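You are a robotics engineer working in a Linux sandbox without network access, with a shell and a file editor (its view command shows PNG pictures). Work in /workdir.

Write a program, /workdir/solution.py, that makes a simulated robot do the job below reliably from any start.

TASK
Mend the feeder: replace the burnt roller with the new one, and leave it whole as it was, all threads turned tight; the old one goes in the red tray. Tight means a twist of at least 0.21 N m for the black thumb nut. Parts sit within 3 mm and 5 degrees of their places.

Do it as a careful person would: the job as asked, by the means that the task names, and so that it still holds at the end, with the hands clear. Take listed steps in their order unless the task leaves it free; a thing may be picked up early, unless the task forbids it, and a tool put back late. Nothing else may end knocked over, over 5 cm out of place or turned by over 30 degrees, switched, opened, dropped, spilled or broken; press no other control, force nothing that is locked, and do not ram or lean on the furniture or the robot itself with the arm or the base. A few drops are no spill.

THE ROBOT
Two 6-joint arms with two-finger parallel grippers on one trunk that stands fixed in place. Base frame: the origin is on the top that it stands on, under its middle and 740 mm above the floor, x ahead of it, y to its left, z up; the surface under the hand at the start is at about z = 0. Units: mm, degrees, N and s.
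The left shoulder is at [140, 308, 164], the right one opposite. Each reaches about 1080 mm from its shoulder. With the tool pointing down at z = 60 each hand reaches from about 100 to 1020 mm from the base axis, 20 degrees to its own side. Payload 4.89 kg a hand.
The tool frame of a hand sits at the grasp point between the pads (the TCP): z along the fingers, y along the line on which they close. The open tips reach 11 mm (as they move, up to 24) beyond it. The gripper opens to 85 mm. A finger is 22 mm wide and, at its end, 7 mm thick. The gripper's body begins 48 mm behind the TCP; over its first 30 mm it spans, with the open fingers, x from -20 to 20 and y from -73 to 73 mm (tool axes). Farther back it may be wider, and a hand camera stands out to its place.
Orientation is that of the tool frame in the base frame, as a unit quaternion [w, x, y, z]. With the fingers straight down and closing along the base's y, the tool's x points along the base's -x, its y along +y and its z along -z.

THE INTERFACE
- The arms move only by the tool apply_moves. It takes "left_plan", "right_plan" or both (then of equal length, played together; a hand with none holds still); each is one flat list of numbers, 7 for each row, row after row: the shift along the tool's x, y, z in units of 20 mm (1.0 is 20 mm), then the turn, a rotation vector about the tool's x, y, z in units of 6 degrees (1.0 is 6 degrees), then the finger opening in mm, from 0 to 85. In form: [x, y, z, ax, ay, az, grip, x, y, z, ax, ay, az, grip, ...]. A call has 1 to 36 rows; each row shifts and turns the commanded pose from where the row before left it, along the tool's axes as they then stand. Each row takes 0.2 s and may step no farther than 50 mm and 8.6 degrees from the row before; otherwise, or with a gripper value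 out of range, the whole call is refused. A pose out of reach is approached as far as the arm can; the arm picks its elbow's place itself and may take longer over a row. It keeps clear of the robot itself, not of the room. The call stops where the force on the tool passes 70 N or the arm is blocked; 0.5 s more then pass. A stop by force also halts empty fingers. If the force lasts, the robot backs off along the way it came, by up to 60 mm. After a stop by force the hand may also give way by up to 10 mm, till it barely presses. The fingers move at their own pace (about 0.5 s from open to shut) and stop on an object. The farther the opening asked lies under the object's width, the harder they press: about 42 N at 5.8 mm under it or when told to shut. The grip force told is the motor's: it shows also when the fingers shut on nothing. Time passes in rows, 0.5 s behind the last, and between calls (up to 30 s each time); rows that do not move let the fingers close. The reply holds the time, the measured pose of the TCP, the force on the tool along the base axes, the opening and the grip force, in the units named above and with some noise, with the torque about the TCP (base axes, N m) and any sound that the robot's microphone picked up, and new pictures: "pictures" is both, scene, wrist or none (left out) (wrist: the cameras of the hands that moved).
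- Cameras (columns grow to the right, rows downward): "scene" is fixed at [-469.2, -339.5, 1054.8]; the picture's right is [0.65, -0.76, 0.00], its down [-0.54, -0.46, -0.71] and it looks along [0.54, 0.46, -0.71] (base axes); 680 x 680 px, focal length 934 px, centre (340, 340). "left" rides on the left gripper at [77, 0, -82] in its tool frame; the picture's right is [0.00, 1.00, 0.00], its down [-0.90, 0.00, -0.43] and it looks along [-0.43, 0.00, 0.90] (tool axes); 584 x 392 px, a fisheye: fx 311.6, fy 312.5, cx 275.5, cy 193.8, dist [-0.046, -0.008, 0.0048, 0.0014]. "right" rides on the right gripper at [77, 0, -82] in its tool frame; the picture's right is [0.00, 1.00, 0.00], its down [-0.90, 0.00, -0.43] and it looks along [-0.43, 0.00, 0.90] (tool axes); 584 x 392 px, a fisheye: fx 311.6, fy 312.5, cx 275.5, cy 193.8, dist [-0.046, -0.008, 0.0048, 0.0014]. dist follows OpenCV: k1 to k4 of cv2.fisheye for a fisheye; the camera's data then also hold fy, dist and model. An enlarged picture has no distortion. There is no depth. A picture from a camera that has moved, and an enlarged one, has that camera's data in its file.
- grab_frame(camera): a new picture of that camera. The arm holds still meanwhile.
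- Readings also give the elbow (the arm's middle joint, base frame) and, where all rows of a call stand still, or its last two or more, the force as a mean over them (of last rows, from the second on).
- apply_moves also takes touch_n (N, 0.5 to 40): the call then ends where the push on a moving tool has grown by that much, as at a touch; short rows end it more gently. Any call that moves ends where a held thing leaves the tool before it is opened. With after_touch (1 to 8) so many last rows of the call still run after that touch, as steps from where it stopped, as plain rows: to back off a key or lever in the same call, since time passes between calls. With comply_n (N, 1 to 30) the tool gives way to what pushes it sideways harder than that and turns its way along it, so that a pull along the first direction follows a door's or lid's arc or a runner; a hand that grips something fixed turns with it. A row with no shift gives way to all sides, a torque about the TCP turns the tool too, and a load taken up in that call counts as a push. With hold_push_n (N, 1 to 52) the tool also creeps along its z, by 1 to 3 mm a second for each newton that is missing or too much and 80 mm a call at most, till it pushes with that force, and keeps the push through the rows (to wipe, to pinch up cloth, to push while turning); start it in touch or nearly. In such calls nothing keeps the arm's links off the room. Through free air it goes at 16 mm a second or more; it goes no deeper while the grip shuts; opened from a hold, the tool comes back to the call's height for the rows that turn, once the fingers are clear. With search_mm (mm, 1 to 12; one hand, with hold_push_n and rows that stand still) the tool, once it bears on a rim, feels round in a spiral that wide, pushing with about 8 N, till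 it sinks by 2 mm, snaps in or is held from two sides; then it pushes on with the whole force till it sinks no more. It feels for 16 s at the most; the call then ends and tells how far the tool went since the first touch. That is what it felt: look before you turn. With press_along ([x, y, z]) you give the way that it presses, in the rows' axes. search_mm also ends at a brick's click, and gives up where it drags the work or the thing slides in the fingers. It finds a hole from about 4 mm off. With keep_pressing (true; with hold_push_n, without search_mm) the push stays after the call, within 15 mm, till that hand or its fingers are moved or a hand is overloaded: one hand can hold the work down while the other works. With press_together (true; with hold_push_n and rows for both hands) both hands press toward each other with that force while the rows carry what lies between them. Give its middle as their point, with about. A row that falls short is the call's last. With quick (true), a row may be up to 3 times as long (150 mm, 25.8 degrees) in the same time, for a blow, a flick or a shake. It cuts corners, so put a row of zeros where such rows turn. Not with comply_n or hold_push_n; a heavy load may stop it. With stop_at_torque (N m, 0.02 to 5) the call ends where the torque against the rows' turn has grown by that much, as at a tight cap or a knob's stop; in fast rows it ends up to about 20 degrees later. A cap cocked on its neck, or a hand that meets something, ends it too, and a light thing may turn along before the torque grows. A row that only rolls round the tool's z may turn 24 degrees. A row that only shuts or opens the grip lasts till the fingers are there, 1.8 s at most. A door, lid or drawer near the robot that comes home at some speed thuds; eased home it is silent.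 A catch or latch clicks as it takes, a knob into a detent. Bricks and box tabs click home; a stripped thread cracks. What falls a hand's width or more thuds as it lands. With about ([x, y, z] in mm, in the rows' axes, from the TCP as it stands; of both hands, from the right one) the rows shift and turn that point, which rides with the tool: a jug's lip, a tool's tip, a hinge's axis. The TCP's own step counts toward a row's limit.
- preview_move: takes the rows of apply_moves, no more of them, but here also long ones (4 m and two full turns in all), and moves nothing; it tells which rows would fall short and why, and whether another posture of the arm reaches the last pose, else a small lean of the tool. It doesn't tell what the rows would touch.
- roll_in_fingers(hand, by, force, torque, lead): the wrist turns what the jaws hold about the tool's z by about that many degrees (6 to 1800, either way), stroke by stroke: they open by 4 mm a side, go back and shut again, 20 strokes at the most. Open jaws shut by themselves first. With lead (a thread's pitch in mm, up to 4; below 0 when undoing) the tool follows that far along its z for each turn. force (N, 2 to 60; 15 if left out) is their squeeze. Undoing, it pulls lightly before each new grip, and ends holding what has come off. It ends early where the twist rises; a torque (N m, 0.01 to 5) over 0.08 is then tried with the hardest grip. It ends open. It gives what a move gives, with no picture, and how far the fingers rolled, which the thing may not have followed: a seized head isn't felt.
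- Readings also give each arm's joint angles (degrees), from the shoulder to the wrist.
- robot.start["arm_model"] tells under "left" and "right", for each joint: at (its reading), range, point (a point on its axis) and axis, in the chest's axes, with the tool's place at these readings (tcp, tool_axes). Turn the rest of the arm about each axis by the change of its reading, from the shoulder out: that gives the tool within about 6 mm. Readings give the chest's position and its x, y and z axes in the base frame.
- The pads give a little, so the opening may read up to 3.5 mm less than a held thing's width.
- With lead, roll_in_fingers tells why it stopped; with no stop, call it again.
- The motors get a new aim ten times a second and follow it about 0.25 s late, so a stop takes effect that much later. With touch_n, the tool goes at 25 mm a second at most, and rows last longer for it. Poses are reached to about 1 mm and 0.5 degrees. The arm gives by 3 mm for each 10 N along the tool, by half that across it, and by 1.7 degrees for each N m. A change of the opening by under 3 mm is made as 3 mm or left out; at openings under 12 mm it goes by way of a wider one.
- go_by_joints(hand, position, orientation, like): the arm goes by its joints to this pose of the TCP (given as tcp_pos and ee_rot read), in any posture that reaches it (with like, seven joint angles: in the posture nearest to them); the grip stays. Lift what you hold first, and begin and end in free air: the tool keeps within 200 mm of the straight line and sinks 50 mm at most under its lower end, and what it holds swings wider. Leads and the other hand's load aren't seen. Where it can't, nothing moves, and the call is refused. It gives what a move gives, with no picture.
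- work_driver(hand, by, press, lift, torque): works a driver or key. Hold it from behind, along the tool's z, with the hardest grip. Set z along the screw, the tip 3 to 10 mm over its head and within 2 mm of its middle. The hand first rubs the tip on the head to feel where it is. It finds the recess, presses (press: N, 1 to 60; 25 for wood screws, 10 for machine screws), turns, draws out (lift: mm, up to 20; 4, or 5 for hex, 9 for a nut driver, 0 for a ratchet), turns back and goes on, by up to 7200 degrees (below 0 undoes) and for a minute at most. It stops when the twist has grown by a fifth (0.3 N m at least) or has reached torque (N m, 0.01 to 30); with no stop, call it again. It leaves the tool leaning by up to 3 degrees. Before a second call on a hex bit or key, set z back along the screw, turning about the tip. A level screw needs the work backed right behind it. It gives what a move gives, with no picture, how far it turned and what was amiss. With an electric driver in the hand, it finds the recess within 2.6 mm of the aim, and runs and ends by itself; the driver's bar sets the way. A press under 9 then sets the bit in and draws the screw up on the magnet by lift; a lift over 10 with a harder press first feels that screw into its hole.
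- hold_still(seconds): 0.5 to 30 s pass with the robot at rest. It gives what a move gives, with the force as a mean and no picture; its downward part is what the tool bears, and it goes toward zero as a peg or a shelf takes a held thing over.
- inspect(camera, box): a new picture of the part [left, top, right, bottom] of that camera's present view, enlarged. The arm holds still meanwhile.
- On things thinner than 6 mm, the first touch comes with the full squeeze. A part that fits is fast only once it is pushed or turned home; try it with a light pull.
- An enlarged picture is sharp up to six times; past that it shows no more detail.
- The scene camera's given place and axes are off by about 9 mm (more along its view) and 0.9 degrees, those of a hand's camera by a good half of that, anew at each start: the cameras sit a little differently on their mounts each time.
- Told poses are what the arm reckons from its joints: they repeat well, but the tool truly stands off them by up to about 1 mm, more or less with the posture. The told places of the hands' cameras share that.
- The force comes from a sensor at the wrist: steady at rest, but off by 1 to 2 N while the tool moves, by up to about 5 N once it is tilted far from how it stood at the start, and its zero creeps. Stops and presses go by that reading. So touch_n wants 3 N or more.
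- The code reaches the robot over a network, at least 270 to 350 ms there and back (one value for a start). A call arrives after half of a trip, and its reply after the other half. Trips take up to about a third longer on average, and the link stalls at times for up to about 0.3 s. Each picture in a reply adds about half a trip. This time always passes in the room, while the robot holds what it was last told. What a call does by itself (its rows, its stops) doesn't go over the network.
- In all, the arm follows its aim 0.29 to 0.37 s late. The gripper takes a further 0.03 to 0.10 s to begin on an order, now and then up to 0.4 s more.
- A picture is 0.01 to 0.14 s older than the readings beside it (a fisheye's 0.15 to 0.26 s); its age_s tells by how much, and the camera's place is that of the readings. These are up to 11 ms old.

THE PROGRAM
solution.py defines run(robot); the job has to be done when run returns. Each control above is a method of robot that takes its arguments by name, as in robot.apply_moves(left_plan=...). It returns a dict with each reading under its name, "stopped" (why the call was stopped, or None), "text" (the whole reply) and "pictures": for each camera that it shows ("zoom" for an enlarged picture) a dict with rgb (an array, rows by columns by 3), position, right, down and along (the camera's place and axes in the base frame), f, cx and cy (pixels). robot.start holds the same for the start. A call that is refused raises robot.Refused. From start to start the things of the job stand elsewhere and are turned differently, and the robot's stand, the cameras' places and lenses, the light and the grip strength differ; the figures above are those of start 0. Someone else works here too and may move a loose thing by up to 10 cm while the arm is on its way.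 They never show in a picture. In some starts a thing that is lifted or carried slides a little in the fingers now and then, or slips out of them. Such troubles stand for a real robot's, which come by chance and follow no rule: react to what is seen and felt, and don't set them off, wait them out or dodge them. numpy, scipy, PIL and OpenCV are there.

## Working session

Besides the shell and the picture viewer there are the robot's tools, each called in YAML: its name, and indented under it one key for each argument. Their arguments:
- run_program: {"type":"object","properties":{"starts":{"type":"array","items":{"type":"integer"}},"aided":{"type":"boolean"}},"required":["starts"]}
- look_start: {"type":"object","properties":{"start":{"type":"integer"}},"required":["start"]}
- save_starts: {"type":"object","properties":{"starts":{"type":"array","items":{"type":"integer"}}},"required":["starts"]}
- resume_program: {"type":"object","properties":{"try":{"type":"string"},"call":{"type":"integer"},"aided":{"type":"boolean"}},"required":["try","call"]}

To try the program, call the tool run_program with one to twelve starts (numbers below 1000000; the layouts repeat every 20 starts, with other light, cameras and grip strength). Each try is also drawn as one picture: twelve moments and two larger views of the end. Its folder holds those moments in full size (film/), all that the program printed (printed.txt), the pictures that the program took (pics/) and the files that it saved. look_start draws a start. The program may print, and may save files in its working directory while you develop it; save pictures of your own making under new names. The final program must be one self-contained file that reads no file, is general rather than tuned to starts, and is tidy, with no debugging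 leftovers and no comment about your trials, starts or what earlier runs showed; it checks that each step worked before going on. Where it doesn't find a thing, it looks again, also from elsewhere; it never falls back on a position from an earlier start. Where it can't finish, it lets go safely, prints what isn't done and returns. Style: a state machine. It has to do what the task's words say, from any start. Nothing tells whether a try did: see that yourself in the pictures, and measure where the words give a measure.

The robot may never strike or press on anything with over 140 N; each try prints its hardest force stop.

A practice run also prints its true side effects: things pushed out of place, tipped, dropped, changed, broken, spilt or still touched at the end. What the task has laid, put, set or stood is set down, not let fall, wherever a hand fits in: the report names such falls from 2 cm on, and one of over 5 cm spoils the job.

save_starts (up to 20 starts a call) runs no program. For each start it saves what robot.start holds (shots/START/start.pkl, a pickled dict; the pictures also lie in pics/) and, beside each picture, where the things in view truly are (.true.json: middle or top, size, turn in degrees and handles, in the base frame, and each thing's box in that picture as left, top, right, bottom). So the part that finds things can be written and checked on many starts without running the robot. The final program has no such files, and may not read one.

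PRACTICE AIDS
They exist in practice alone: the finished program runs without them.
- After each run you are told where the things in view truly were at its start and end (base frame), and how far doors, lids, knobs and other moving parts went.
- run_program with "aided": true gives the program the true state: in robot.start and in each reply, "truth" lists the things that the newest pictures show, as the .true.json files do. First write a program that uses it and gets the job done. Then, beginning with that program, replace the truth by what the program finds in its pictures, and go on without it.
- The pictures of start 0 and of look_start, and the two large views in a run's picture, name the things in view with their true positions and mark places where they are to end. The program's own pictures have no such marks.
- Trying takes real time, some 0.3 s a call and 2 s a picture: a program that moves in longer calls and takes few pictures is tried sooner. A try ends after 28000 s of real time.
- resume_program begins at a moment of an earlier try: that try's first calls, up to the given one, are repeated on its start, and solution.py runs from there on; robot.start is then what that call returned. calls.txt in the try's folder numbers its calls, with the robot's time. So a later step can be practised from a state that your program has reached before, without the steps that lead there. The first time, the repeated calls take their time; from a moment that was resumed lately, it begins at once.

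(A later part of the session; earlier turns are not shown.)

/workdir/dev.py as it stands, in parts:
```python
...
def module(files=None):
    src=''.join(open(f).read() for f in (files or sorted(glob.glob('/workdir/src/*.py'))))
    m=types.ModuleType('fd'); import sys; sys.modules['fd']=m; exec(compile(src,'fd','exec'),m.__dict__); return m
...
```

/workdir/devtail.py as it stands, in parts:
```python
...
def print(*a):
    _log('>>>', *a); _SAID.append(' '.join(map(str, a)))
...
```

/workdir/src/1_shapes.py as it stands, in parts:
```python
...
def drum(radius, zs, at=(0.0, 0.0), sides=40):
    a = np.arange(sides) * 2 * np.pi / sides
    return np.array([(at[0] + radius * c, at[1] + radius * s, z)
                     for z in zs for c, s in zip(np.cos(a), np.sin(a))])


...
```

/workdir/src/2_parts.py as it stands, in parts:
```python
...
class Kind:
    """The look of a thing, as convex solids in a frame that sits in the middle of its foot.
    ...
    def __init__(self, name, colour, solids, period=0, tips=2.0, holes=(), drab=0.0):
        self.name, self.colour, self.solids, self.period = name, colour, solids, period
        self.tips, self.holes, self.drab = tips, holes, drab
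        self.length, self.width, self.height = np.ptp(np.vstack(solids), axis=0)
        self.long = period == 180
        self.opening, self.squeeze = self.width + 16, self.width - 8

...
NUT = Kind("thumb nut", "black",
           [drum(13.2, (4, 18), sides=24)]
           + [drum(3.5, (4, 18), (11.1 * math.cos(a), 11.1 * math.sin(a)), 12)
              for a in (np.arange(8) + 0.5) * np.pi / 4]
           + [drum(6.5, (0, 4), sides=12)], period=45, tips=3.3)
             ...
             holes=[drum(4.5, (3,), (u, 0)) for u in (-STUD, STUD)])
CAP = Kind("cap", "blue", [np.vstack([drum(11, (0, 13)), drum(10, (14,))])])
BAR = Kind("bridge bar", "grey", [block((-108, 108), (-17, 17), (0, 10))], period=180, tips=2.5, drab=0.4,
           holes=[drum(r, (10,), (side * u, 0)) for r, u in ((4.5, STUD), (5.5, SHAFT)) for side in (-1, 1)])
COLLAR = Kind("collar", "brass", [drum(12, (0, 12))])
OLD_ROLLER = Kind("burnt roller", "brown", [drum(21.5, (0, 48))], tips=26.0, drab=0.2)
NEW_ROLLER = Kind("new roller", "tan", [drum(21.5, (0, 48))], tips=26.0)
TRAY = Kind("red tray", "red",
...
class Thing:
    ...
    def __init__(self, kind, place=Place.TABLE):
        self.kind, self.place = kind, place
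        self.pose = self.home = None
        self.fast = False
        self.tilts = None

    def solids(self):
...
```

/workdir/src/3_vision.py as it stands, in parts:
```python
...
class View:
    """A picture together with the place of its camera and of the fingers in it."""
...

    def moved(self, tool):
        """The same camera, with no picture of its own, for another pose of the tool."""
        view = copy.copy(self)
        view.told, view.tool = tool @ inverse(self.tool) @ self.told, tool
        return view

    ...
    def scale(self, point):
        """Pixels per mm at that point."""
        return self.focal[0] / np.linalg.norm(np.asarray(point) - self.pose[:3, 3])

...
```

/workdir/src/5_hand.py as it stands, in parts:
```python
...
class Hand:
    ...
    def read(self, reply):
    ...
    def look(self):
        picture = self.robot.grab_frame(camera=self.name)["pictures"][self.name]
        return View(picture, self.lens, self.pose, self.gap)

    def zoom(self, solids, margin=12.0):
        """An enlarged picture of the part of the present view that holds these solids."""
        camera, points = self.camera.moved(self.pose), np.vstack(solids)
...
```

View /workdir/start0/pics/000_scene.png

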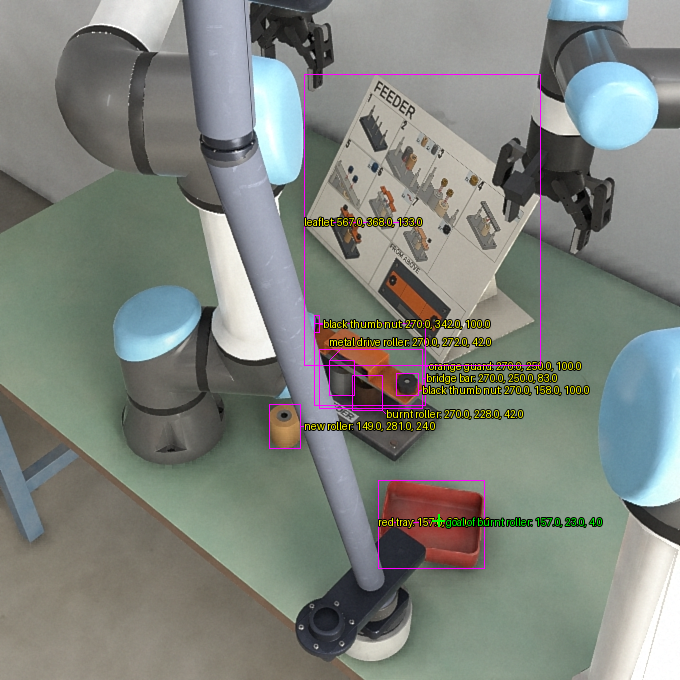

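```bash
cd /workdir && ls runs/011_start5 | head -8; wc -l runs/011_start5/log.txt; tail -75 runs/011_start5/log.txt | cut -c1-260
```

```text
calls.txt
f001_calibrate_guard.jpg
f001_calibrate_guard.pkl
f002_calibrate_guard.jpg
f002_calibrate_guard.pkl
f003_unscrew_nut.jpg
f003_unscrew_nut.pkl
f004_set_down_nut.jpg
377 runs/011_start5/log.txt
470 t1005 search<reach_for r36 [564.8, 4.8, 316.5] y-109.3 l4.3 F [-0.3, 0.0, 0.6] T [0.04, -0.06, 0.02] g 59.1 0.0  
471 t1008 search<reach_for r11 [380.6, 219.8, 316.5] y-89.4 l9.9 F [-0.3, -0.2, 0.5] T [0.05, -0.07, 0.01] g 59.1 0.0  
>>> Setback in PICK: the right arm did not get there: it fell short.
472 t1009 recover r1 [380.7, 219.6, 316.5] y-89.4 l9.9 F [-0.25, -0.3, 0.76] T [0.05, -0.07, 0.02] g 59.1 0.1  
473 t1010 recover r1 [380.7, 219.6, 316.5] y-89.4 l9.9 F [-0.25, -0.34, 0.76] T [0.01, -0.05, 0.02] g 59.1 0.0 {'touch_n': 30} 
474 t1012 reach_for<pick r1 [380.7, 219.6, 316.5] y-89.4 l9.9 F [-0.26, -0.3, 0.71] T [0.09, -0.08, 0.0] g 59.1 0.0  
476 t1021 reach_for<pick r36 [367.2, -461.9, 211.8] y-155.0 l1.8 F [-0.1, -0.3, 0.5] T [0.05, -0.05, 0.01] g 59.1 0.1  
477 t1024 reach_for<pick r9 [311.5, -522.0, 142.8] y-168.1 l0.2 F [-0.6, -0.5, 0.9] T [0.08, -0.1, 0.02] g 59.1 0.0  
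   FIT f032_reach_for_roller sup 0.00 step [-0.0, 0.0, 0.0, 0.0, 0.0, 0.0] at [313.1, -521.2, 4.0] -167.9 [([313.0, -521.0, 28.0], -138.0, 0)]
480 t1027 search<reach_for r8 [299.6, -521.1, 319.9] y-179.8 l10.0 F [-0.8, -0.5, 0.8] T [0.09, -0.14, 0.0] g 59.1 0.0  
483 t1031 search<reach_for r6 [212.1, -546.4, 318.6] y-179.9 l15.1 F [0.4, 0.4, 0.4] T [-0.03, 0.02, 0.02] g 59.1 0.1  
486 t1035 search<reach_for r12 [441.6, -483.2, 319.1] y-135.1 l14.9 F [-1.2, -0.4, 0.5] T [0.06, -0.2, 0.02] g 59.1 0.0  
489 t1042 search<reach_for r22 [118.8, -232.6, 318.1] y-90.2 l15.1 F [0.1, 0.0, 0.7] T [0.06, -0.03, 0.0] g 59.1 0.1  
492 t1046 search<reach_for r13 [379.8, -258.0, 319.7] y-135.2 l10.0 F [-1.3, 0.0, 1.2] T [0.0, -0.18, -0.01] g 59.1 0.0  
495 t1051 search<reach_for r11 [376.8, -498.7, 320.3] y179.9 l10.1 F [-0.4, -0.1, 1.1] T [0.04, -0.05, 0.03] g 59.1 0.0  
498 t1058 search<reach_for r25 [117.4, -12.5, 318.7] y-90.0 l9.7 F [-0.2, -0.4, 0.6] T [0.05, -0.05, 0.0] g 59.1 0.1  
501 t1063 search<reach_for r13 [387.5, 18.8, 317.3] y-90.1 l15.0 F [-0.9, 0.3, 0.5] T [-0.03, -0.16, 0.04] g 59.1 0.0  
504 t1072 search<reach_for r36 [267.9, -722.6, 319.0] y157.4 l14.9 F [-0.2, -0.1, 0.7] T [0.02, -0.06, 0.01] g 59.1 0.0  
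505 t1075 search<reach_for r8 [133.7, -743.1, 318.6] y135.0 l14.9 F [0.5, 0.7, 0.5] T [-0.08, 0.03, 0.04] g 59.1 0.0  
508 t1080 search<reach_for r13 [408.9, -728.9, 319.3] y179.9 l15.2 F [0.0, 0.1, 0.2] T [0.0, -0.03, 0.03] g 59.1 0.1  
511 t1089 search<reach_for r36 [566.1, 2.8, 318.6] y-110.1 l4.5 F [-0.2, -0.8, 1.0] T [0.13, -0.06, 0.01] g 59.1 0.0  
512 t1092 search<reach_for r11 [383.7, 218.3, 317.8] y-90.0 l9.5 F [-0.1, -0.3, 0.8] T [0.07, -0.05, 0.02] g 59.1 0.0  
>>> Setback in PICK: the burnt roller is nowhere to be seen.
514 t1094 recover r1 [383.8, 218.6, 317.7] y-90.0 l9.6 F [-0.19, -0.36, 0.77] T [0.09, -0.04, 0.02] g 59.1 0.1  
515 t1095 recover r1 [383.8, 218.6, 317.7] y-90.0 l9.6 F [-0.19, -0.39, 0.77] T [0.06, -0.04, 0.02] g 59.1 0.2 {'touch_n': 30} 
516 t1097 reach_for<pick r1 [383.8, 218.6, 317.7] y-90.0 l9.6 F [-0.18, -0.39, 0.8] T [0.02, -0.07, 0.01] g 59.1 0.0  
518 t1106 reach_for<pick r36 [366.5, -462.6, 212.2] y-154.8 l1.6 F [-0.2, 0.1, 0.2] T [0.03, -0.04, 0.02] g 59.1 0.1  
519 t1108 reach_for<pick r9 [310.4, -522.5, 143.4] y-167.6 l0.1 F [-0.2, -0.2, 0.7] T [0.04, -0.08, 0.01] g 59.1 0.0  
   FIT f033_reach_for_roller sup 0.00 step [-0.0, 0.0, 0.0, 0.0, 0.0, 0.0] at [313.1, -521.2, 4.0] -167.9 [([313.0, -521.0, 28.0], -138.0, 0)]
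522 t1112 search<reach_for r8 [298.3, -521.9, 320.2] y-179.9 l10.2 F [-0.7, -0.5, 0.3] T [0.09, -0.11, 0.01] g 59.1 0.3  
525 t1116 search<reach_for r6 [211.5, -547.5, 319.0] y180.0 l14.8 F [-0.4, 0.2, 0.8] T [0.0, -0.1, 0.03] g 59.1 0.0  
528 t1120 search<reach_for r12 [440.2, -483.6, 319.1] y-134.9 l15.1 F [-0.5, 0.4, 0.6] T [-0.03, -0.12, 0.03] g 59.1 0.0  
531 t1126 search<reach_for r22 [116.8, -233.1, 317.8] y-89.7 l15.2 F [-0.3, 0.2, 1.0] T [0.04, -0.07, 0.03] g 59.1 0.0  
534 t1131 search<reach_for r13 [377.9, -257.6, 319.1] y-134.9 l9.8 F [-1.3, -0.8, 0.8] T [0.11, -0.2, 0.0] g 59.1 0.1  
537 t1136 search<reach_for r11 [376.1, -499.0, 320.8] y-179.8 l9.9 F [-0.4, -0.5, 1.1] T [0.09, -0.05, 0.01] g 59.1 0.1  
540 t1143 search<reach_for r25 [115.1, -13.1, 317.9] y-89.9 l9.6 F [-0.6, 0.2, 0.7] T [-0.02, -0.1, 0.0] g 59.1 0.0  
543 t1148 search<reach_for r13 [385.1, 18.8, 316.2] y-89.8 l15.2 F [-0.6, -0.1, 0.8] T [0.05, -0.1, 0.03] g 59.1 0.0  
546 t1157 search<reach_for r36 [267.8, -723.2, 320.0] y157.7 l14.6 F [-0.3, 0.8, 0.1] T [-0.1, -0.04, 0.02] g 59.1 0.0  
547 t1160 search<reach_for r8 [133.4, -744.5, 319.8] y135.2 l14.4 F [0.1, 0.2, 1.0] T [-0.03, -0.03, 0.01] g 59.1 0.0  
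550 t1164 search<reach_for r13 [408.8, -728.8, 320.2] y-179.6 l15.1 F [-0.5, 0.4, 0.1] T [-0.04, -0.1, 0.03] g 59.1 0.0  
553 t1174 search<reach_for r36 [564.5, 3.7, 317.1] y-109.8 l4.1 F [-0.2, -0.7, 1.0] T [0.11, -0.05, 0.01] g 59.1 0.2  
554 t1177 search<reach_for r11 [380.8, 218.4, 315.6] y-89.8 l9.6 F [-0.4, -0.5, 0.5] T [0.09, -0.1, 0.01] g 59.1 0.0  
>>> Setback in PICK: the right arm did not get there: it fell short.
555 t1178 recover r1 [380.8, 218.4, 315.8] y-89.9 l9.7 F [-0.14, -0.39, 0.44] T [0.07, -0.07, 0.0] g 59.1 0.1  
556 t1180 recover r1 [380.8, 218.4, 315.8] y-89.9 l9.7 F [-0.15, -0.44, 0.4] T [0.07, -0.04, 0.02] g 59.1 0.0 {'touch_n': 30} 
557 t1181 reach_for<pick r1 [380.8, 218.4, 315.7] y-89.9 l9.7 F [-0.15, -0.38, 0.38] T [0.13, -0.07, 0.01] g 59.1 0.1  
559 t1190 reach_for<pick r36 [368.8, -460.5, 210.8] y-154.7 l2.1 F [-0.2, -0.2, 1.1] T [0.06, -0.03, 0.01] g 59.1 0.0  
560 t1193 reach_for<pick r9 [313.6, -521.0, 142.0] y-167.8 l0.4 F [-0.3, 0.4, 0.5] T [-0.04, -0.09, 0.03] g 59.1 0.1  
   FIT f034_reach_for_roller sup 0.00 step [-0.0, 0.0, 0.0, 0.0, 0.0, 0.0] at [313.1, -521.2, 4.0] -167.9 [([313.0, -521.0, 28.0], -138.0, 0)]
563 t1196 search<reach_for r8 [300.7, -520.7, 318.7] y-179.7 l10.0 F [-0.6, -0.6, 0.6] T [0.1, -0.11, 0.02] g 59.1 0.0  
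566 t1200 search<reach_for r6 [213.7, -546.4, 317.5] y-179.8 l14.8 F [-0.1, 0.4, 0.4] T [-0.01, -0.03, 0.03] g 59.1 0.0  
569 t1204 search<reach_for r12 [443.2, -482.8, 318.3] y-134.8 l14.8 F [-0.4, 0.3, 0.6] T [-0.03, -0.1, 0.03] g 59.1 0.1  
572 t1211 search<reach_for r22 [119.1, -231.5, 316.9] y-90.0 l14.8 F [0.0, 0.0, 1.0] T [0.07, -0.03, 0.02] g 59.1 0.1  
575 t1216 search<reach_for r13 [380.7, -257.2, 318.9] y-135.0 l10.3 F [-1.0, -0.4, 0.6] T [0.05, -0.14, -0.02] g 59.1 0.0  
578 t1220 search<reach_for r11 [378.6, -498.4, 318.6] y180.0 l10.1 F [-0.7, 0.1, 1.2] T [0.02, -0.1, 0.0] g 59.1 0.1  
581 t1227 search<reach_for r25 [117.9, -11.5, 317.7] y-90.2 l10.1 F [0.2, -0.6, 0.5] T [0.1, 0.0, 0.02] g 59.1 0.0  
584 t1232 search<reach_for r13 [388.0, 19.6, 317.2] y-90.4 l15.0 F [-1.0, -0.1, 1.5] T [0.08, -0.17, 0.06] g 59.1 0.1  
587 t1241 search<reach_for r36 [269.9, -722.3, 316.8] y157.8 l14.8 F [-0.1, 1.1, 0.4] T [-0.13, -0.02, 0.06] g 59.1 0.0  
588 t1244 search<reach_for r8 [135.5, -744.0, 316.3] y135.3 l14.8 F [0.0, 0.6, 0.8] T [-0.06, -0.04, 0.03] g 59.1 0.0  
591 t1249 search<reach_for r13 [411.0, -728.3, 317.6] y-179.7 l14.9 F [-0.7, 0.1, 1.1] T [0.0, -0.16, 0.03] g 59.1 0.1  
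594 t1258 search<reach_for r36 [566.6, 4.5, 318.6] y-109.6 l4.6 F [-0.8, -0.5, 1.6] T [0.12, -0.13, 0.0] g 59.1 0.0  
595 t1262 search<reach_for r11 [383.8, 219.8, 318.1] y-89.7 l9.7 F [0.0, -0.4, 0.3] T [0.09, -0.02, 0.02] g 59.1 0.1  
>>> Setback in PICK: the burnt roller is nowhere to be seen.
597 t1263 recover<give_up r1 [384.0, 219.7, 318.2] y-89.9 l9.8 F [-0.01, -0.44, 0.43] T [0.09, -0.03, 0.0] g 59.1 0.0  
598 t1265 recover<give_up r1 [384.0, 219.6, 318.2] y-89.9 l9.8 F [-0.03, -0.45, 0.4] T [0.12, -0.02, 0.01] g 59.1 0.0 {'touch_n': 30} 
600 t1266 give_up r3 [384.0, 219.6, 299.0] y-89.9 l9.8 F [-0.8, -0.2, 0.8] T [0.05, -0.12, 0.0] g 59.1 0.0  
>>> Not done: the burnt roller in the red tray.
>>> Not done: the new roller on the feeder.
>>> Not done: the collar on the feeder.
>>> Not done: the bridge bar on the feeder.
>>> Not done: the cap on the feeder.
>>> Not done: the cap on the feeder.
>>> Not done: the guard on the feeder.
>>> Not done: the thumb nut on the feeder.
>>> Not done: the thumb nut on the feeder.
```

```bash
cd /workdir && cat t6.py t3.py; head -30 runs/011_start18/log.txt | cut -c1-330
```

```text
from dev import *
import math
m=module(); np.set_printoptions(precision=2,suppress=True)
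def ev(K,D,doubt=(2,2,0,0,0,5)):
    return np.array([m.fit(K,p,[v],doubt,(1.5,1,.7,.5),b)[1] for v,_,p0,p,b in D])
L=lambda pat,most=5:[dump(m,f,most) for f in sorted(glob.glob('runs/011_start*/f*'+pat+'.pkl'))]
D=L('nut')
def nut(core,lobe,c,z0): return m.Kind('n','black',[m.drum(core,(z0,18),sides=24)]+[m.drum(lobe,(z0,18),(c*math.cos(a),c*math.sin(a)),24) for a in (np.arange(8)+.5)*np.pi/4],period=45)
for par in [(13.2,3.5,11.1,4),(13.6,3.5,11.5,4),(13.6,4.5,10.5,4),(13.5,5.5,9.4,4),(13.5,4.5,10.3,4),(13.8,4.5,10.5,4),(13.6,4.5,10.5,3),(13.6,4.5,10.5,2),(13.6,4.5,10.5,5)]: print(par,ev(nut(*par),D).mean())
D=L('cap')
for par in [(11,13,10),(11,12.5,9.5),(11,14,11),(10.8,13,10),(11.2,13,10.2)]: print('cap',par,ev(m.Kind('c','blue',[np.vstack([m.drum(par[0],(0,par[1])),m.drum(par[2],(14,))])]),D))
D=L('collar')
for r,dr in [(12,0),(12,.3),(11.8,0),(12.2,0)]: print('collar',r,dr,ev(m.Kind('c','brass',[m.drum(r,(0,12))],drab=dr),D))
D=[dump(m,f,5) for f in ['runs/011_start13/f022_reach_for_roller.pkl','runs/011_start0/f021_reach_for_roller.pkl']+sorted(glob.glob('runs/011_start5/f02[2-6]*roller.pkl'))]
for r,dr,z in [(11,.2,48),(11,.5,48),(10.8,.5,48),(11.2,.5,48),(11,.5,47.5)]: print('roller',r,dr,z,ev(m.Kind('c','brown',[m.drum(21.5,(48-z,z))],drab=dr,holes=[m.drum(r,(48,))]),D))
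from dev import *
import time
m=module(); tiles=[]
for s in STARTS:
    t0=time.time()
    c,y=feeder(s); h='left' if c[1]>0 else 'right'; L={k:m.Lens() for k in('left','right')}; run=f'010_start{s}'
    V=[mkview(m,load(run,'sv_'+k),L[k],k) for k in L]
    G=sorted((r for v in V for r in m.find(m.GUARD,v,[],88)),key=lambda r:-r[0])
    F=m.at_height(G[0][1],0)
    if F[:2,1]@F[:2,3]<0: F=F@m.turn(z=180)
    lf=m.find_leaflet(V,F); T=truth(s)
    o=f'{s:2d} G {[round(g[0],2) for g in G]} e{np.round(F[:2,3]-c)} {m.heading(F)-y:.1f} | leaf e{np.round(lf[:2,3]-T["leaflet"]["centre"][:2])} {m.wrap(m.heading(lf)-T["leaflet"]["yaw"]):.0f}'
    V+=[mkview(m,load(run,f'cal{k}'),L[h],h) for k in (0,2)]
    bl=m.FEEDER.at(F)+m.LEAFLET.at(lf)
    for K,n in((m.NEW_ROLLER,'new roller'),(m.TRAY,'red tray')):
        R=sorted((r for v in V for r in m.find(K,v,bl)),key=lambda r:-r[0])
        o+=f' | {n} '+' '.join(f"{r[0]:.2f}({np.hypot(*(r[1][:2,3]-T[n]['centre'][:2])) if n in T else -1:.0f})" for r in R)
    tb=m.Table()
    for v in V: tb.add(v)
    im=np.uint8(np.clip(tb.room_at(tb.cells)*2,0,200)+tb.bare*50); tiles.append(cv2.resize(im[::-1,::-1],None,fx=1.6,fy=1.6,interpolation=0))
    print(o,f'{time.time()-t0:.1f}s')
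grid(tiles,4)
1 t2 survey l3 [474.6, -11.9, 410.0] y-180.0 l0.2 F [0.3, 0.0, -0.3] T [-0.02, 0.05, -0.01] g 85.3 0.1  
2 t3 survey r2 [531.9, -575.9, 410.6] y-179.9 l0.1 F [0.2, 0.1, -0.2] T [-0.01, 0.03, 0.0] g 85.3 0.1  
4 t7 survey l13 [270.0, 209.5, 409.9] y-179.7 l24.8 F [0.0, 0.3, -0.1] T [-0.04, -0.04, -0.01] g 85.3 0.2  
7 t13 survey r22 [270.4, -209.6, 410.2] y179.8 l24.8 F [-0.9, 0.1, -0.3] T [-0.01, -0.09, 0.02] g 85.3 0.0  
10 t19 survey l9 [387.9, 215.1, 541.3] y170.6 l3.2 F [0.3, 0.2, 0.3] T [-0.04, 0.04, -0.01] g 85.3 0.0  the left forearm leant on something, up to 35 N / stops so far: 1 / stopped in row 9 (left hand): the arm was blocked; the commanded pose is now the measured one
>>> Setback in SURVEY: the left arm did not get there: stopped in row 9 (left hand): the arm was blocked; the commanded pose is now the measured one.
11 t20 recover r1 [270.5, -209.7, 410.2] y179.8 l24.8 F [-0.76, -0.07, -0.91] T [0.02, -0.03, 0.0] g 85.3 0.1  stops so far: 1
12 t21 recover r1 [270.5, -209.7, 410.2] y179.8 l24.8 F [-0.75, -0.08, -0.9] T [-0.05, -0.02, 0.03] g 85.3 0.0 {'touch_n': 30} stops so far: 1
13 t22 survey r1 [270.5, -209.7, 410.2] y179.8 l24.8 F [-0.79, -0.05, -0.91] T [0.02, -0.05, 0.0] g 85.3 0.0  stops so far: 1
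14 t23 survey l4 [387.6, 215.2, 528.4] y170.6 l3.2 F [0.2, -0.5, -0.2] T [0.06, 0.04, -0.02] g 85.3 0.1  the left forearm leant on something, up to 17 N / stops so far: 2 / stopped in row 3 (left hand): the arm was blocked; the commanded pose is now the measured one
>>> Setback in SURVEY: the left arm did not get there: stopped in row 3 (left hand): the arm was blocked; the commanded pose is now the measured one.
15 t25 recover r1 [270.4, -209.7, 410.2] y179.8 l24.8 F [-0.79, -0.05, -0.94] T [-0.01, -0.06, 0.01] g 85.3 0.0  stops so far: 2
16 t26 recover r1 [270.4, -209.7, 410.2] y179.8 l24.8 F [-0.81, -0.07, -0.91] T [-0.02, -0.07, 0.02] g 85.3 0.0 {'touch_n': 30} stops so far: 2
17 t27 survey r1 [270.4, -209.7, 410.2] y179.8 l24.8 F [-0.8, -0.09, -0.95] T [0.02, 0.0, 0.0] g 85.3 0.0  stops so far: 2
18 t28 survey l4 [387.7, 214.9, 512.8] y170.6 l3.2 F [0.2, 0.0, 0.1] T [-0.02, 0.05, -0.03] g 85.3 0.1  the left forearm leant on something, up to 18 N / stops so far: 3 / stopped in row 3 (left hand): the arm was blocked; the commanded pose is now the measured one
>>> Setback in SURVEY: the left arm did not get there: stopped in row 3 (left hand): the arm was blocked; the commanded pose is now the measured one.
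19 t29 recover r1 [270.5, -209.7, 410.2] y179.8 l24.8 F [-0.8, -0.04, -0.92] T [0.0, -0.08, 0.01] g 85.3 0.0  stops so far: 3
20 t31 recover r1 [270.5, -209.7, 410.2] y179.8 l24.8 F [-0.8, -0.09, -0.91] T [0.01, -0.07, 0.01] g 85.3 0.1 {'touch_n': 30} stops so far: 3
21 t32 survey r1 [270.5, -209.7, 410.2] y179.8 l24.8 F [-0.81, -0.07, -0.96] T [-0.01, -0.03, 0.02] g 85.3 0.1  stops so far: 3
22 t33 survey l3 [387.1, 214.3, 483.8] y170.6 l3.4 F [0.0, -0.2, -0.1] T [0.02, -0.01, -0.01] g 85.3 0.0  the left forearm leant on something, up to 39 N / hardest press of base, trunk or arm so far: 35 N / stops so far: 4 / stopped in row 3 (left hand): the arm was blocked (forearm on something outside); the commanded pose is n
>>> Setback in SURVEY: the left arm did not get there: stopped in row 3 (left hand): the arm was blocked (forearm on something outside); the commanded pose is now the measured one.
23 t34 recover r1 [270.4, -209.7, 410.2] y179.8 l24.8 F [-0.74, -0.11, -0.87] T [0.03, -0.06, 0.0] g 85.3 0.1  the left forearm leant on something, up to 8 N / hardest press of base, trunk or arm so far: 35 N / stops so far: 4
24 t36 recover r1 [270.4, -209.7, 410.2] y179.8 l24.8 F [-0.77, -0.11, -0.87] T [0.0, -0.02, 0.02] g 85.3 0.0 {'touch_n': 30} the left forearm leant on something, up to 6 N / hardest press of base, trunk or arm so far: 35 N / stops so far: 4
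25 t37 survey r1 [270.4, -209.7, 410.2] y179.8 l24.8 F [-0.77, -0.13, -0.88] T [-0.04, 0.0, 0.03] g 85.3 0.1  the left forearm leant on something, up to 6 N / hardest press of base, trunk or arm so far: 35 N / stops so far: 4
26 t38 survey l3 [386.6, 213.9, 455.5] y170.6 l3.6 F [0.1, -0.3, -0.2] T [0.03, 0.04, 0.0] g 85.3 0.0  the left forearm leant on something, up to 30 N / hardest press of base, trunk or arm so far: 35 N / stops so far: 5 / stopped in row 3 (left hand): the arm was blocked; the commanded pose is now the measured one
>>> Setback in SURVEY: the left arm did not get there: stopped in row 3 (left hand): the arm was blocked; the commanded pose is now the measured one.
27 t39 recover r1 [270.4, -209.7, 410.2] y179.8 l24.8 F [-0.78, -0.11, -0.91] T [0.02, -0.03, 0.0] g 85.3 0.0  hardest press of base, trunk or arm so far: 35 N / stops so far: 5
28 t40 recover r1 [270.4, -209.7, 410.2] y179.8 l24.8 F [-0.8, -0.13, -0.9] T [0.0, -0.03, 0.02] g 85.3 0.1 {'touch_n': 30} hardest press of base, trunk or arm so far: 35 N / stops so far: 5
29 t42 survey r1 [270.4, -209.7, 410.2] y179.8 l24.8 F [-0.79, -0.11, -0.92] T [0.07, -0.03, -0.01] g 85.3 0.0  hardest press of base, trunk or arm so far: 35 N / stops so far: 5
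30 t43 survey l2 [386.3, 213.6, 430.8] y170.6 l3.6 F [0.3, -0.2, -0.4] T [0.02, 0.04, -0.02] g 85.3 0.0  the left forearm leant on something, up to 28 N / hardest press of base, trunk or arm so far: 35 N / stops so far: 6 / stopped in row 2 (left hand): the arm was blocked (forearm on something outside); the commanded pose is no
```

```bash
cd /workdir && python3 - <<'EOF'
import re
def sub(f, a, b, n=1):
    s=open(f).read(); assert s.count(a)>=1, (f,a[:60]); 
    if n==1: assert s.count(a)==1,(f,a[:60],s.count(a))
    open(f,'w').write(s.replace(a,b))
P='src/2_parts.py'
sub(P,'''        self.opening, self.squeeze = self.width + 16, self.width - 8''','''        self.opening = self.width + 16''')
sub(P,'''           [drum(13.2, (4, 18), sides=24)]
           + [drum(3.5, (4, 18), (11.1 * math.cos(a), 11.1 * math.sin(a)), 12)
''','''           [drum(13.6, (4, 18), sides=24)]
           + [drum(4.5, (4, 18), (10.5 * math.cos(a), 10.5 * math.sin(a)), 24)
''')
sub(P,'''CAP = Kind("cap", "blue", [np.vstack([drum(11, (0, 13)), drum(10, (14,))])])''','''CAP = Kind("cap", "blue", [drum(11, (0, 14))])''')
sub(P,'''[drum(12, (0, 12))])''','''[drum(12, (0, 12))], drab=0.3)''')
sub(P,'''OLD_ROLLER = Kind("burnt roller", "brown", [drum(21.5, (0, 48))], tips=26.0, drab=0.2)
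NEW_ROLLER = Kind("new roller", "tan", [drum(21.5, (0, 48))], tips=26.0)''',
'''OLD_ROLLER, NEW_ROLLER = (
    Kind(name, colour, [drum(21.5, (0.5, 47.5)), drum(5, (0, 48), sides=8)], tips=26.0,
         holes=[drum(11, (48,))], drab=drab)
    for name, colour, drab in (("burnt roller", "brown", 0.5), ("new roller", "tan", 0.0)))''')
sub(P,'''        self.tilts = None
''','''        self.tilts = None    # the tilts of the tool that it has to be taken with, if not just any
''')
V='src/3_vision.py'
sub(V,'''    def moved(self, tool):''','''    def shrink(self, factor):
        size = round(self.width * factor), round(self.height * factor)
        factor = np.divide(size, (self.width, self.height))
        self.raw, (self.width, self.height) = cv2.resize(self.raw, size, interpolation=cv2.INTER_AREA), size
        self.focal, self.centre = self.focal * factor, (self.centre + 0.5) * factor - 0.5

    def moved(self, tool):''')
H='src/5_hand.py'
sub(H,'''        return View(picture, self.lens, self.pose, self.gap)


def hover''','''        view = View(picture, self.lens, self.pose, self.gap)
        view.shrink(min(1.0, 5 / view.scale(points.mean(0))))
        return view


def hover''')
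EOF
python3 - <<'EOF'
import sys; sys.path.insert(0,'/workdir')
from dev import *
m=module()
print(m.NUT.width, m.NUT.length, m.OLD_ROLLER.height, m.OLD_ROLLER.width)
EOF
grep -n "close_on<unscrew\|grip_anew<unscrew" runs/011_start5/log.txt | head -12 | cut -c1-200; grep -n "set_down" runs/011_start0/log.txt | cut -c1-300 | head -40
```

```text
28.40147018273702 28.40147018273702 48.0 43.0
19:35 t58 close_on<unscrew r1 [270.3, -158.0, 118.6] y61.5 l0.4 F [2.16, -0.73, 0.22] T [-0.11, -0.02, 0.06] g 29.1 40.8  
21:37 t69 grip_anew<unscrew r21 [270.8, -157.6, 119.5] y50.3 l0.2 F [0.52, -0.43, 0.75] T [-0.07, -0.06, -0.01] g 28.5 38.1  
23:39 t80 grip_anew<unscrew r21 [270.4, -157.6, 120.8] y50.6 l0.2 F [0.62, -0.37, 0.46] T [-0.08, 0.02, 0.0] g 29.1 39.0  
25:41 t90 grip_anew<unscrew r21 [270.3, -158.0, 122.7] y50.3 l0.1 F [0.61, -0.16, 0.4] T [-0.08, -0.02, -0.01] g 28.5 38.4  
27:43 t101 grip_anew<unscrew r21 [270.5, -157.7, 124.0] y50.7 l0.1 F [0.69, -0.73, 0.47] T [-0.04, -0.07, 0.01] g 29.1 39.1  
29:45 t111 grip_anew<unscrew r21 [270.6, -157.7, 124.9] y50.4 l0.1 F [0.84, -0.35, 0.89] T [-0.12, -0.14, 0.01] g 28.5 38.5  
31:47 t122 grip_anew<unscrew r21 [270.4, -158.0, 126.5] y50.4 l0.1 F [0.89, -0.7, 0.37] T [-0.05, -0.02, 0.01] g 29.1 39.3  
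51:71 t173 close_on<unscrew r1 [269.6, -342.4, 118.1] y23.0 l0.4 F [0.91, -1.86, 1.03] T [-0.17, -0.14, 0.07] g 29.1 39.9  
53:73 t184 grip_anew<unscrew r21 [269.9, -342.2, 119.4] y6.8 l0.2 F [0.12, -0.33, 0.58] T [-0.08, 0.01, -0.01] g 29.1 36.7  
55:75 t195 grip_anew<unscrew r21 [269.6, -342.0, 120.8] y6.7 l0.2 F [-0.13, 0.65, 0.49] T [-0.03, -0.04, -0.01] g 29.1 37.0  
57:77 t205 grip_anew<unscrew r21 [269.7, -342.1, 122.2] y6.8 l0.2 F [0.07, -0.26, 0.19] T [0.0, -0.03, 0.01] g 29.1 45.2  
59:79 t216 grip_anew<unscrew r21 [269.2, -342.2, 123.4] y6.7 l0.1 F [0.06, 0.2, 0.37] T [-0.02, 0.01, 0.0] g 29.1 37.2  
35:53 t139 set_down<park l19 [380.1, 300.2, 35.3] y-59.7 l0.3 F [0.1, -0.1, 0.3] T [0.02, 0.01, 0.0] g 28.9 41.3 {'touch_n': 6} 
36:54 t142 set_down<park l11 [380.3, 300.1, 29.5] y-59.7 l0.3 F [-0.1, 0.3, 0.9] T [-0.02, -0.04, 0.01] g 28.9 40.7 {'touch_n': 4} stopped in row 9 (left hand): the force on the tool changed by as much as was asked; the commanded pose now lies on the row's line, as far along as the tool got
37:55 t143 set_down<park l1 [380.3, 300.1, 29.5] y-59.7 l0.3 F [-0.2, 0.16, 0.75] T [0.0, -0.05, 0.01] g 28.9 41.6  
38:56 t144 set_down<park l1 [380.3, 300.1, 29.5] y-59.7 l0.3 F [-0.2, 0.18, 0.6] T [-0.01, -0.02, 0.01] g 43.5 0.1  
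39:57 t147 set_down<park l7 [379.6, 299.9, 116.8] y-59.7 l0.3 F [-0.3, 0.4, 0.2] T [-0.04, -0.05, 0.0] g 43.5 0.0  
40:   FIT f004_set_down_nut sup 0.49 step [0.19, -0.4, 0.0, 0.0, 0.0, -2.61] at [380.3, 300.4, 0.0] 117.6 [([381.0, 300.0, 9.0], -130.0, 0)]
41:60 t151 search<set_down l9 [366.6, 311.6, 318.1] y-45.4 l14.8 F [1.1, 0.6, 0.6] T [-0.06, 0.2, -0.04] g 43.5 0.1  
67:89 t257 set_down<park l19 [160.2, 160.1, 35.1] y-134.7 l0.3 F [0.5, 0.7, 1.1] T [-0.08, 0.06, 0.02] g 29.2 36.0 {'touch_n': 6} 
68:90 t259 set_down<park l11 [160.5, 160.0, 28.7] y-134.7 l0.3 F [0.0, 0.0, 1.8] T [0.01, -0.02, 0.01] g 29.2 36.2 {'touch_n': 4} stopped in row 9 (left hand): the force on the tool changed by as much as was asked; the commanded pose now lies on the row's line, as far along as the tool got
69:91 t261 set_down<park l1 [160.4, 160.0, 28.7] y-134.7 l0.3 F [0.2, 0.2, 1.6] T [-0.01, 0.03, 0.01] g 29.2 36.4  
70:92 t262 set_down<park l1 [160.4, 160.0, 28.7] y-134.7 l0.3 F [0.09, 0.17, 1.53] T [0.0, 0.03, 0.01] g 43.2 0.0  
71:93 t264 set_down<park l7 [160.0, 160.3, 117.5] y-134.7 l0.3 F [0.0, 0.2, 0.7] T [-0.02, 0.02, 0.0] g 43.2 0.1  
72:   FIT f006_set_down_nut sup 0.48 step [0.22, -0.47, 0.0, 0.0, 0.0, -7.57] at [160.5, 160.2, 0.0] 82.7 [([160.0, 160.0, 9.0], -164.0, 0)]
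73:96 t269 search<set_down l9 [150.4, 152.0, 319.1] y-134.7 l10.1 F [1.6, -0.5, 0.4] T [0.05, 0.24, 0.04] g 43.2 0.0  
87:113 t302 set_down<park l19 [399.4, 39.6, 36.2] y-149.7 l0.1 F [0.2, 0.4, -0.8] T [-0.05, 0.03, 0.01] g 43.5 41.2 {'touch_n': 6} 
88:114 t304 set_down<park l11 [399.4, 39.7, 30.1] y-149.7 l0.2 F [1.1, -0.1, -0.2] T [0.02, 0.11, 0.01] g 43.5 40.4 {'touch_n': 4} stopped in row 10 (left hand): the force on the tool changed by as much as was asked; the commanded pose now lies on the row's line, as far along as the tool go
89:115 t306 set_down<park l1 [399.4, 39.7, 30.1] y-149.7 l0.2 F [1.0, 0.0, 0.4] T [0.05, 0.13, 0.02] g 43.5 41.3  
90:116 t307 set_down<park l1 [399.4, 39.7, 30.0] y-149.7 l0.2 F [1.13, 0.12, 0.39] T [-0.01, 0.16, 0.01] g 60.8 0.0  
91:117 t310 set_down<park l7 [399.0, 39.8, 120.4] y-149.7 l0.2 F [0.5, -0.2, 1.1] T [0.04, 0.06, 0.0] g 60.8 0.1  
92:   FIT f009_set_down_guard sup 0.96 step [0.52, -0.49, 0.0, 0.0, 0.0, 0.11] at [399.3, 40.2, 0.0] -149.7 [([400.0, 40.0, 12.0], -150.0, 0)]
104:132 t338 set_down<park l19 [379.7, 139.2, 33.0] y-119.5 l0.3 F [0.6, 0.1, 1.1] T [-0.01, 0.06, 0.0] g 21.3 41.7 {'touch_n': 6} 
105:133 t341 set_down<park l11 [380.0, 139.2, 23.8] y-119.5 l0.3 F [0.9, 0.3, 0.9] T [-0.03, 0.11, 0.01] g 21.3 41.5 {'touch_n': 4} stopped in row 11 (left hand): the force on the tool changed by as much as was asked; the commanded pose now lies on the row's line, as far along as the tool go
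106:134 t342 set_down<park l1 [380.0, 139.2, 23.8] y-119.5 l0.3 F [0.9, 0.5, 0.8] T [-0.05, 0.12, 0.0] g 21.3 42.0  
107:135 t344 set_down<park l1 [380.0, 139.2, 23.8] y-119.5 l0.3 F [0.82, 0.4, 0.77] T [-0.05, 0.13, 0.0] g 38.1 0.0  
108:136 t346 set_down<park l7 [379.8, 139.4, 117.1] y-119.3 l0.3 F [0.5, -0.1, 0.8] T [0.01, 0.07, 0.01] g 38.1 0.1  
109:   FIT f012_set_down_cap sup 0.98 step [0.71, 0.35, 0.0, 0.0, 0.0, -0.0] at [380.0, 139.2, 0.0] -119.8 [([381.0, 139.0, 7.0], -142.0, 0)]
123:153 t377 set_down<park l19 [380.3, 439.0, 31.7] y-59.7 l0.3 F [0.8, -0.1, 1.3] T [0.02, 0.13, 0.01] g 21.3 37.5 {'touch_n': 6} 
124:154 t380 set_down<park l11 [380.7, 439.1, 24.1] y-59.7 l0.3 F [0.4, 0.3, 1.9] T [-0.02, 0.02, 0.01] g 21.3 37.6 {'touch_n': 4} stopped in row 11 (left hand): the force on the tool changed by as much as was asked; the commanded pose now lies on the row's line, as far along as the tool go
125:155 t382 set_down<park l1 [380.6, 439.1, 24.1] y-59.7 l0.3 F [0.5, 0.3, 1.9] T [-0.01, 0.02, 0.02] g 21.3 38.1  
126:156 t383 set_down<park l1 [380.6, 439.1, 24.0] y-59.7 l0.3 F [0.17, 0.28, 1.57] T [-0.05, -0.04, 0.02] g 38.1 0.0  
127:157 t386 set_down<park l7 [380.3, 438.9, 116.7] y-59.7 l0.1 F [0.2, 0.1, 0.7] T [-0.01, 0.03, -0.01] g 38.1 0.1  
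128:   FIT f015_set_down_cap sup 0.88 step [-0.03, -0.45, 0.0, 0.0, 0.0, -0.0] at [379.6, 439.8, 0.0] -59.8 [([380.0, 440.0, 7.0], -82.0, 0)]
142:174 t419 set_down<park l19 [320.1, 519.7, 31.7] y-149.8 l0.1 F [0.4, 0.2, -0.9] T [-0.04, 0.07, 0.02] g 34.0 41.3 {'touch_n': 6} 
143:175 t422 set_down<park l11 [320.3, 519.6, 26.1] y-149.8 l0.1 F [0.1, 0.5, -1.1] T [-0.07, 0.01, 0.0] g 34.0 41.4 {'touch_n': 4} stopped in row 10 (left hand): the force on the tool changed by as much as was asked; the commanded pose now lies on the row's line, as far along as the tool go
144:176 t423 set_down<park l1 [320.3, 519.6, 25.9] y-149.8 l0.2 F [0.0, 0.5, -0.3] T [-0.08, -0.02, -0.01] g 34.0 41.3  
145:177 t425 set_down<park l1 [320.4, 519.7, 25.8] y-149.8 l0.2 F [-0.33, -0.07, 0.54] T [0.03, -0.09, 0.0] g 50.5 0.1  
146:178 t427 set_down<park l7 [320.2, 519.3, 115.2] y-149.8 l0.2 F [0.8, 1.0, 0.5] T [-0.14, 0.12, -0.02] g 50.5 0.1  
147:   FIT f018_set_down_bar sup 0.98 step [-0.54, -0.06, 0.0, 0.0, 0.0, 0.08] at [320.4, 520.3, 0.0] -149.7 [([321.0, 520.0, 5.0], -150.0, 0)]
```

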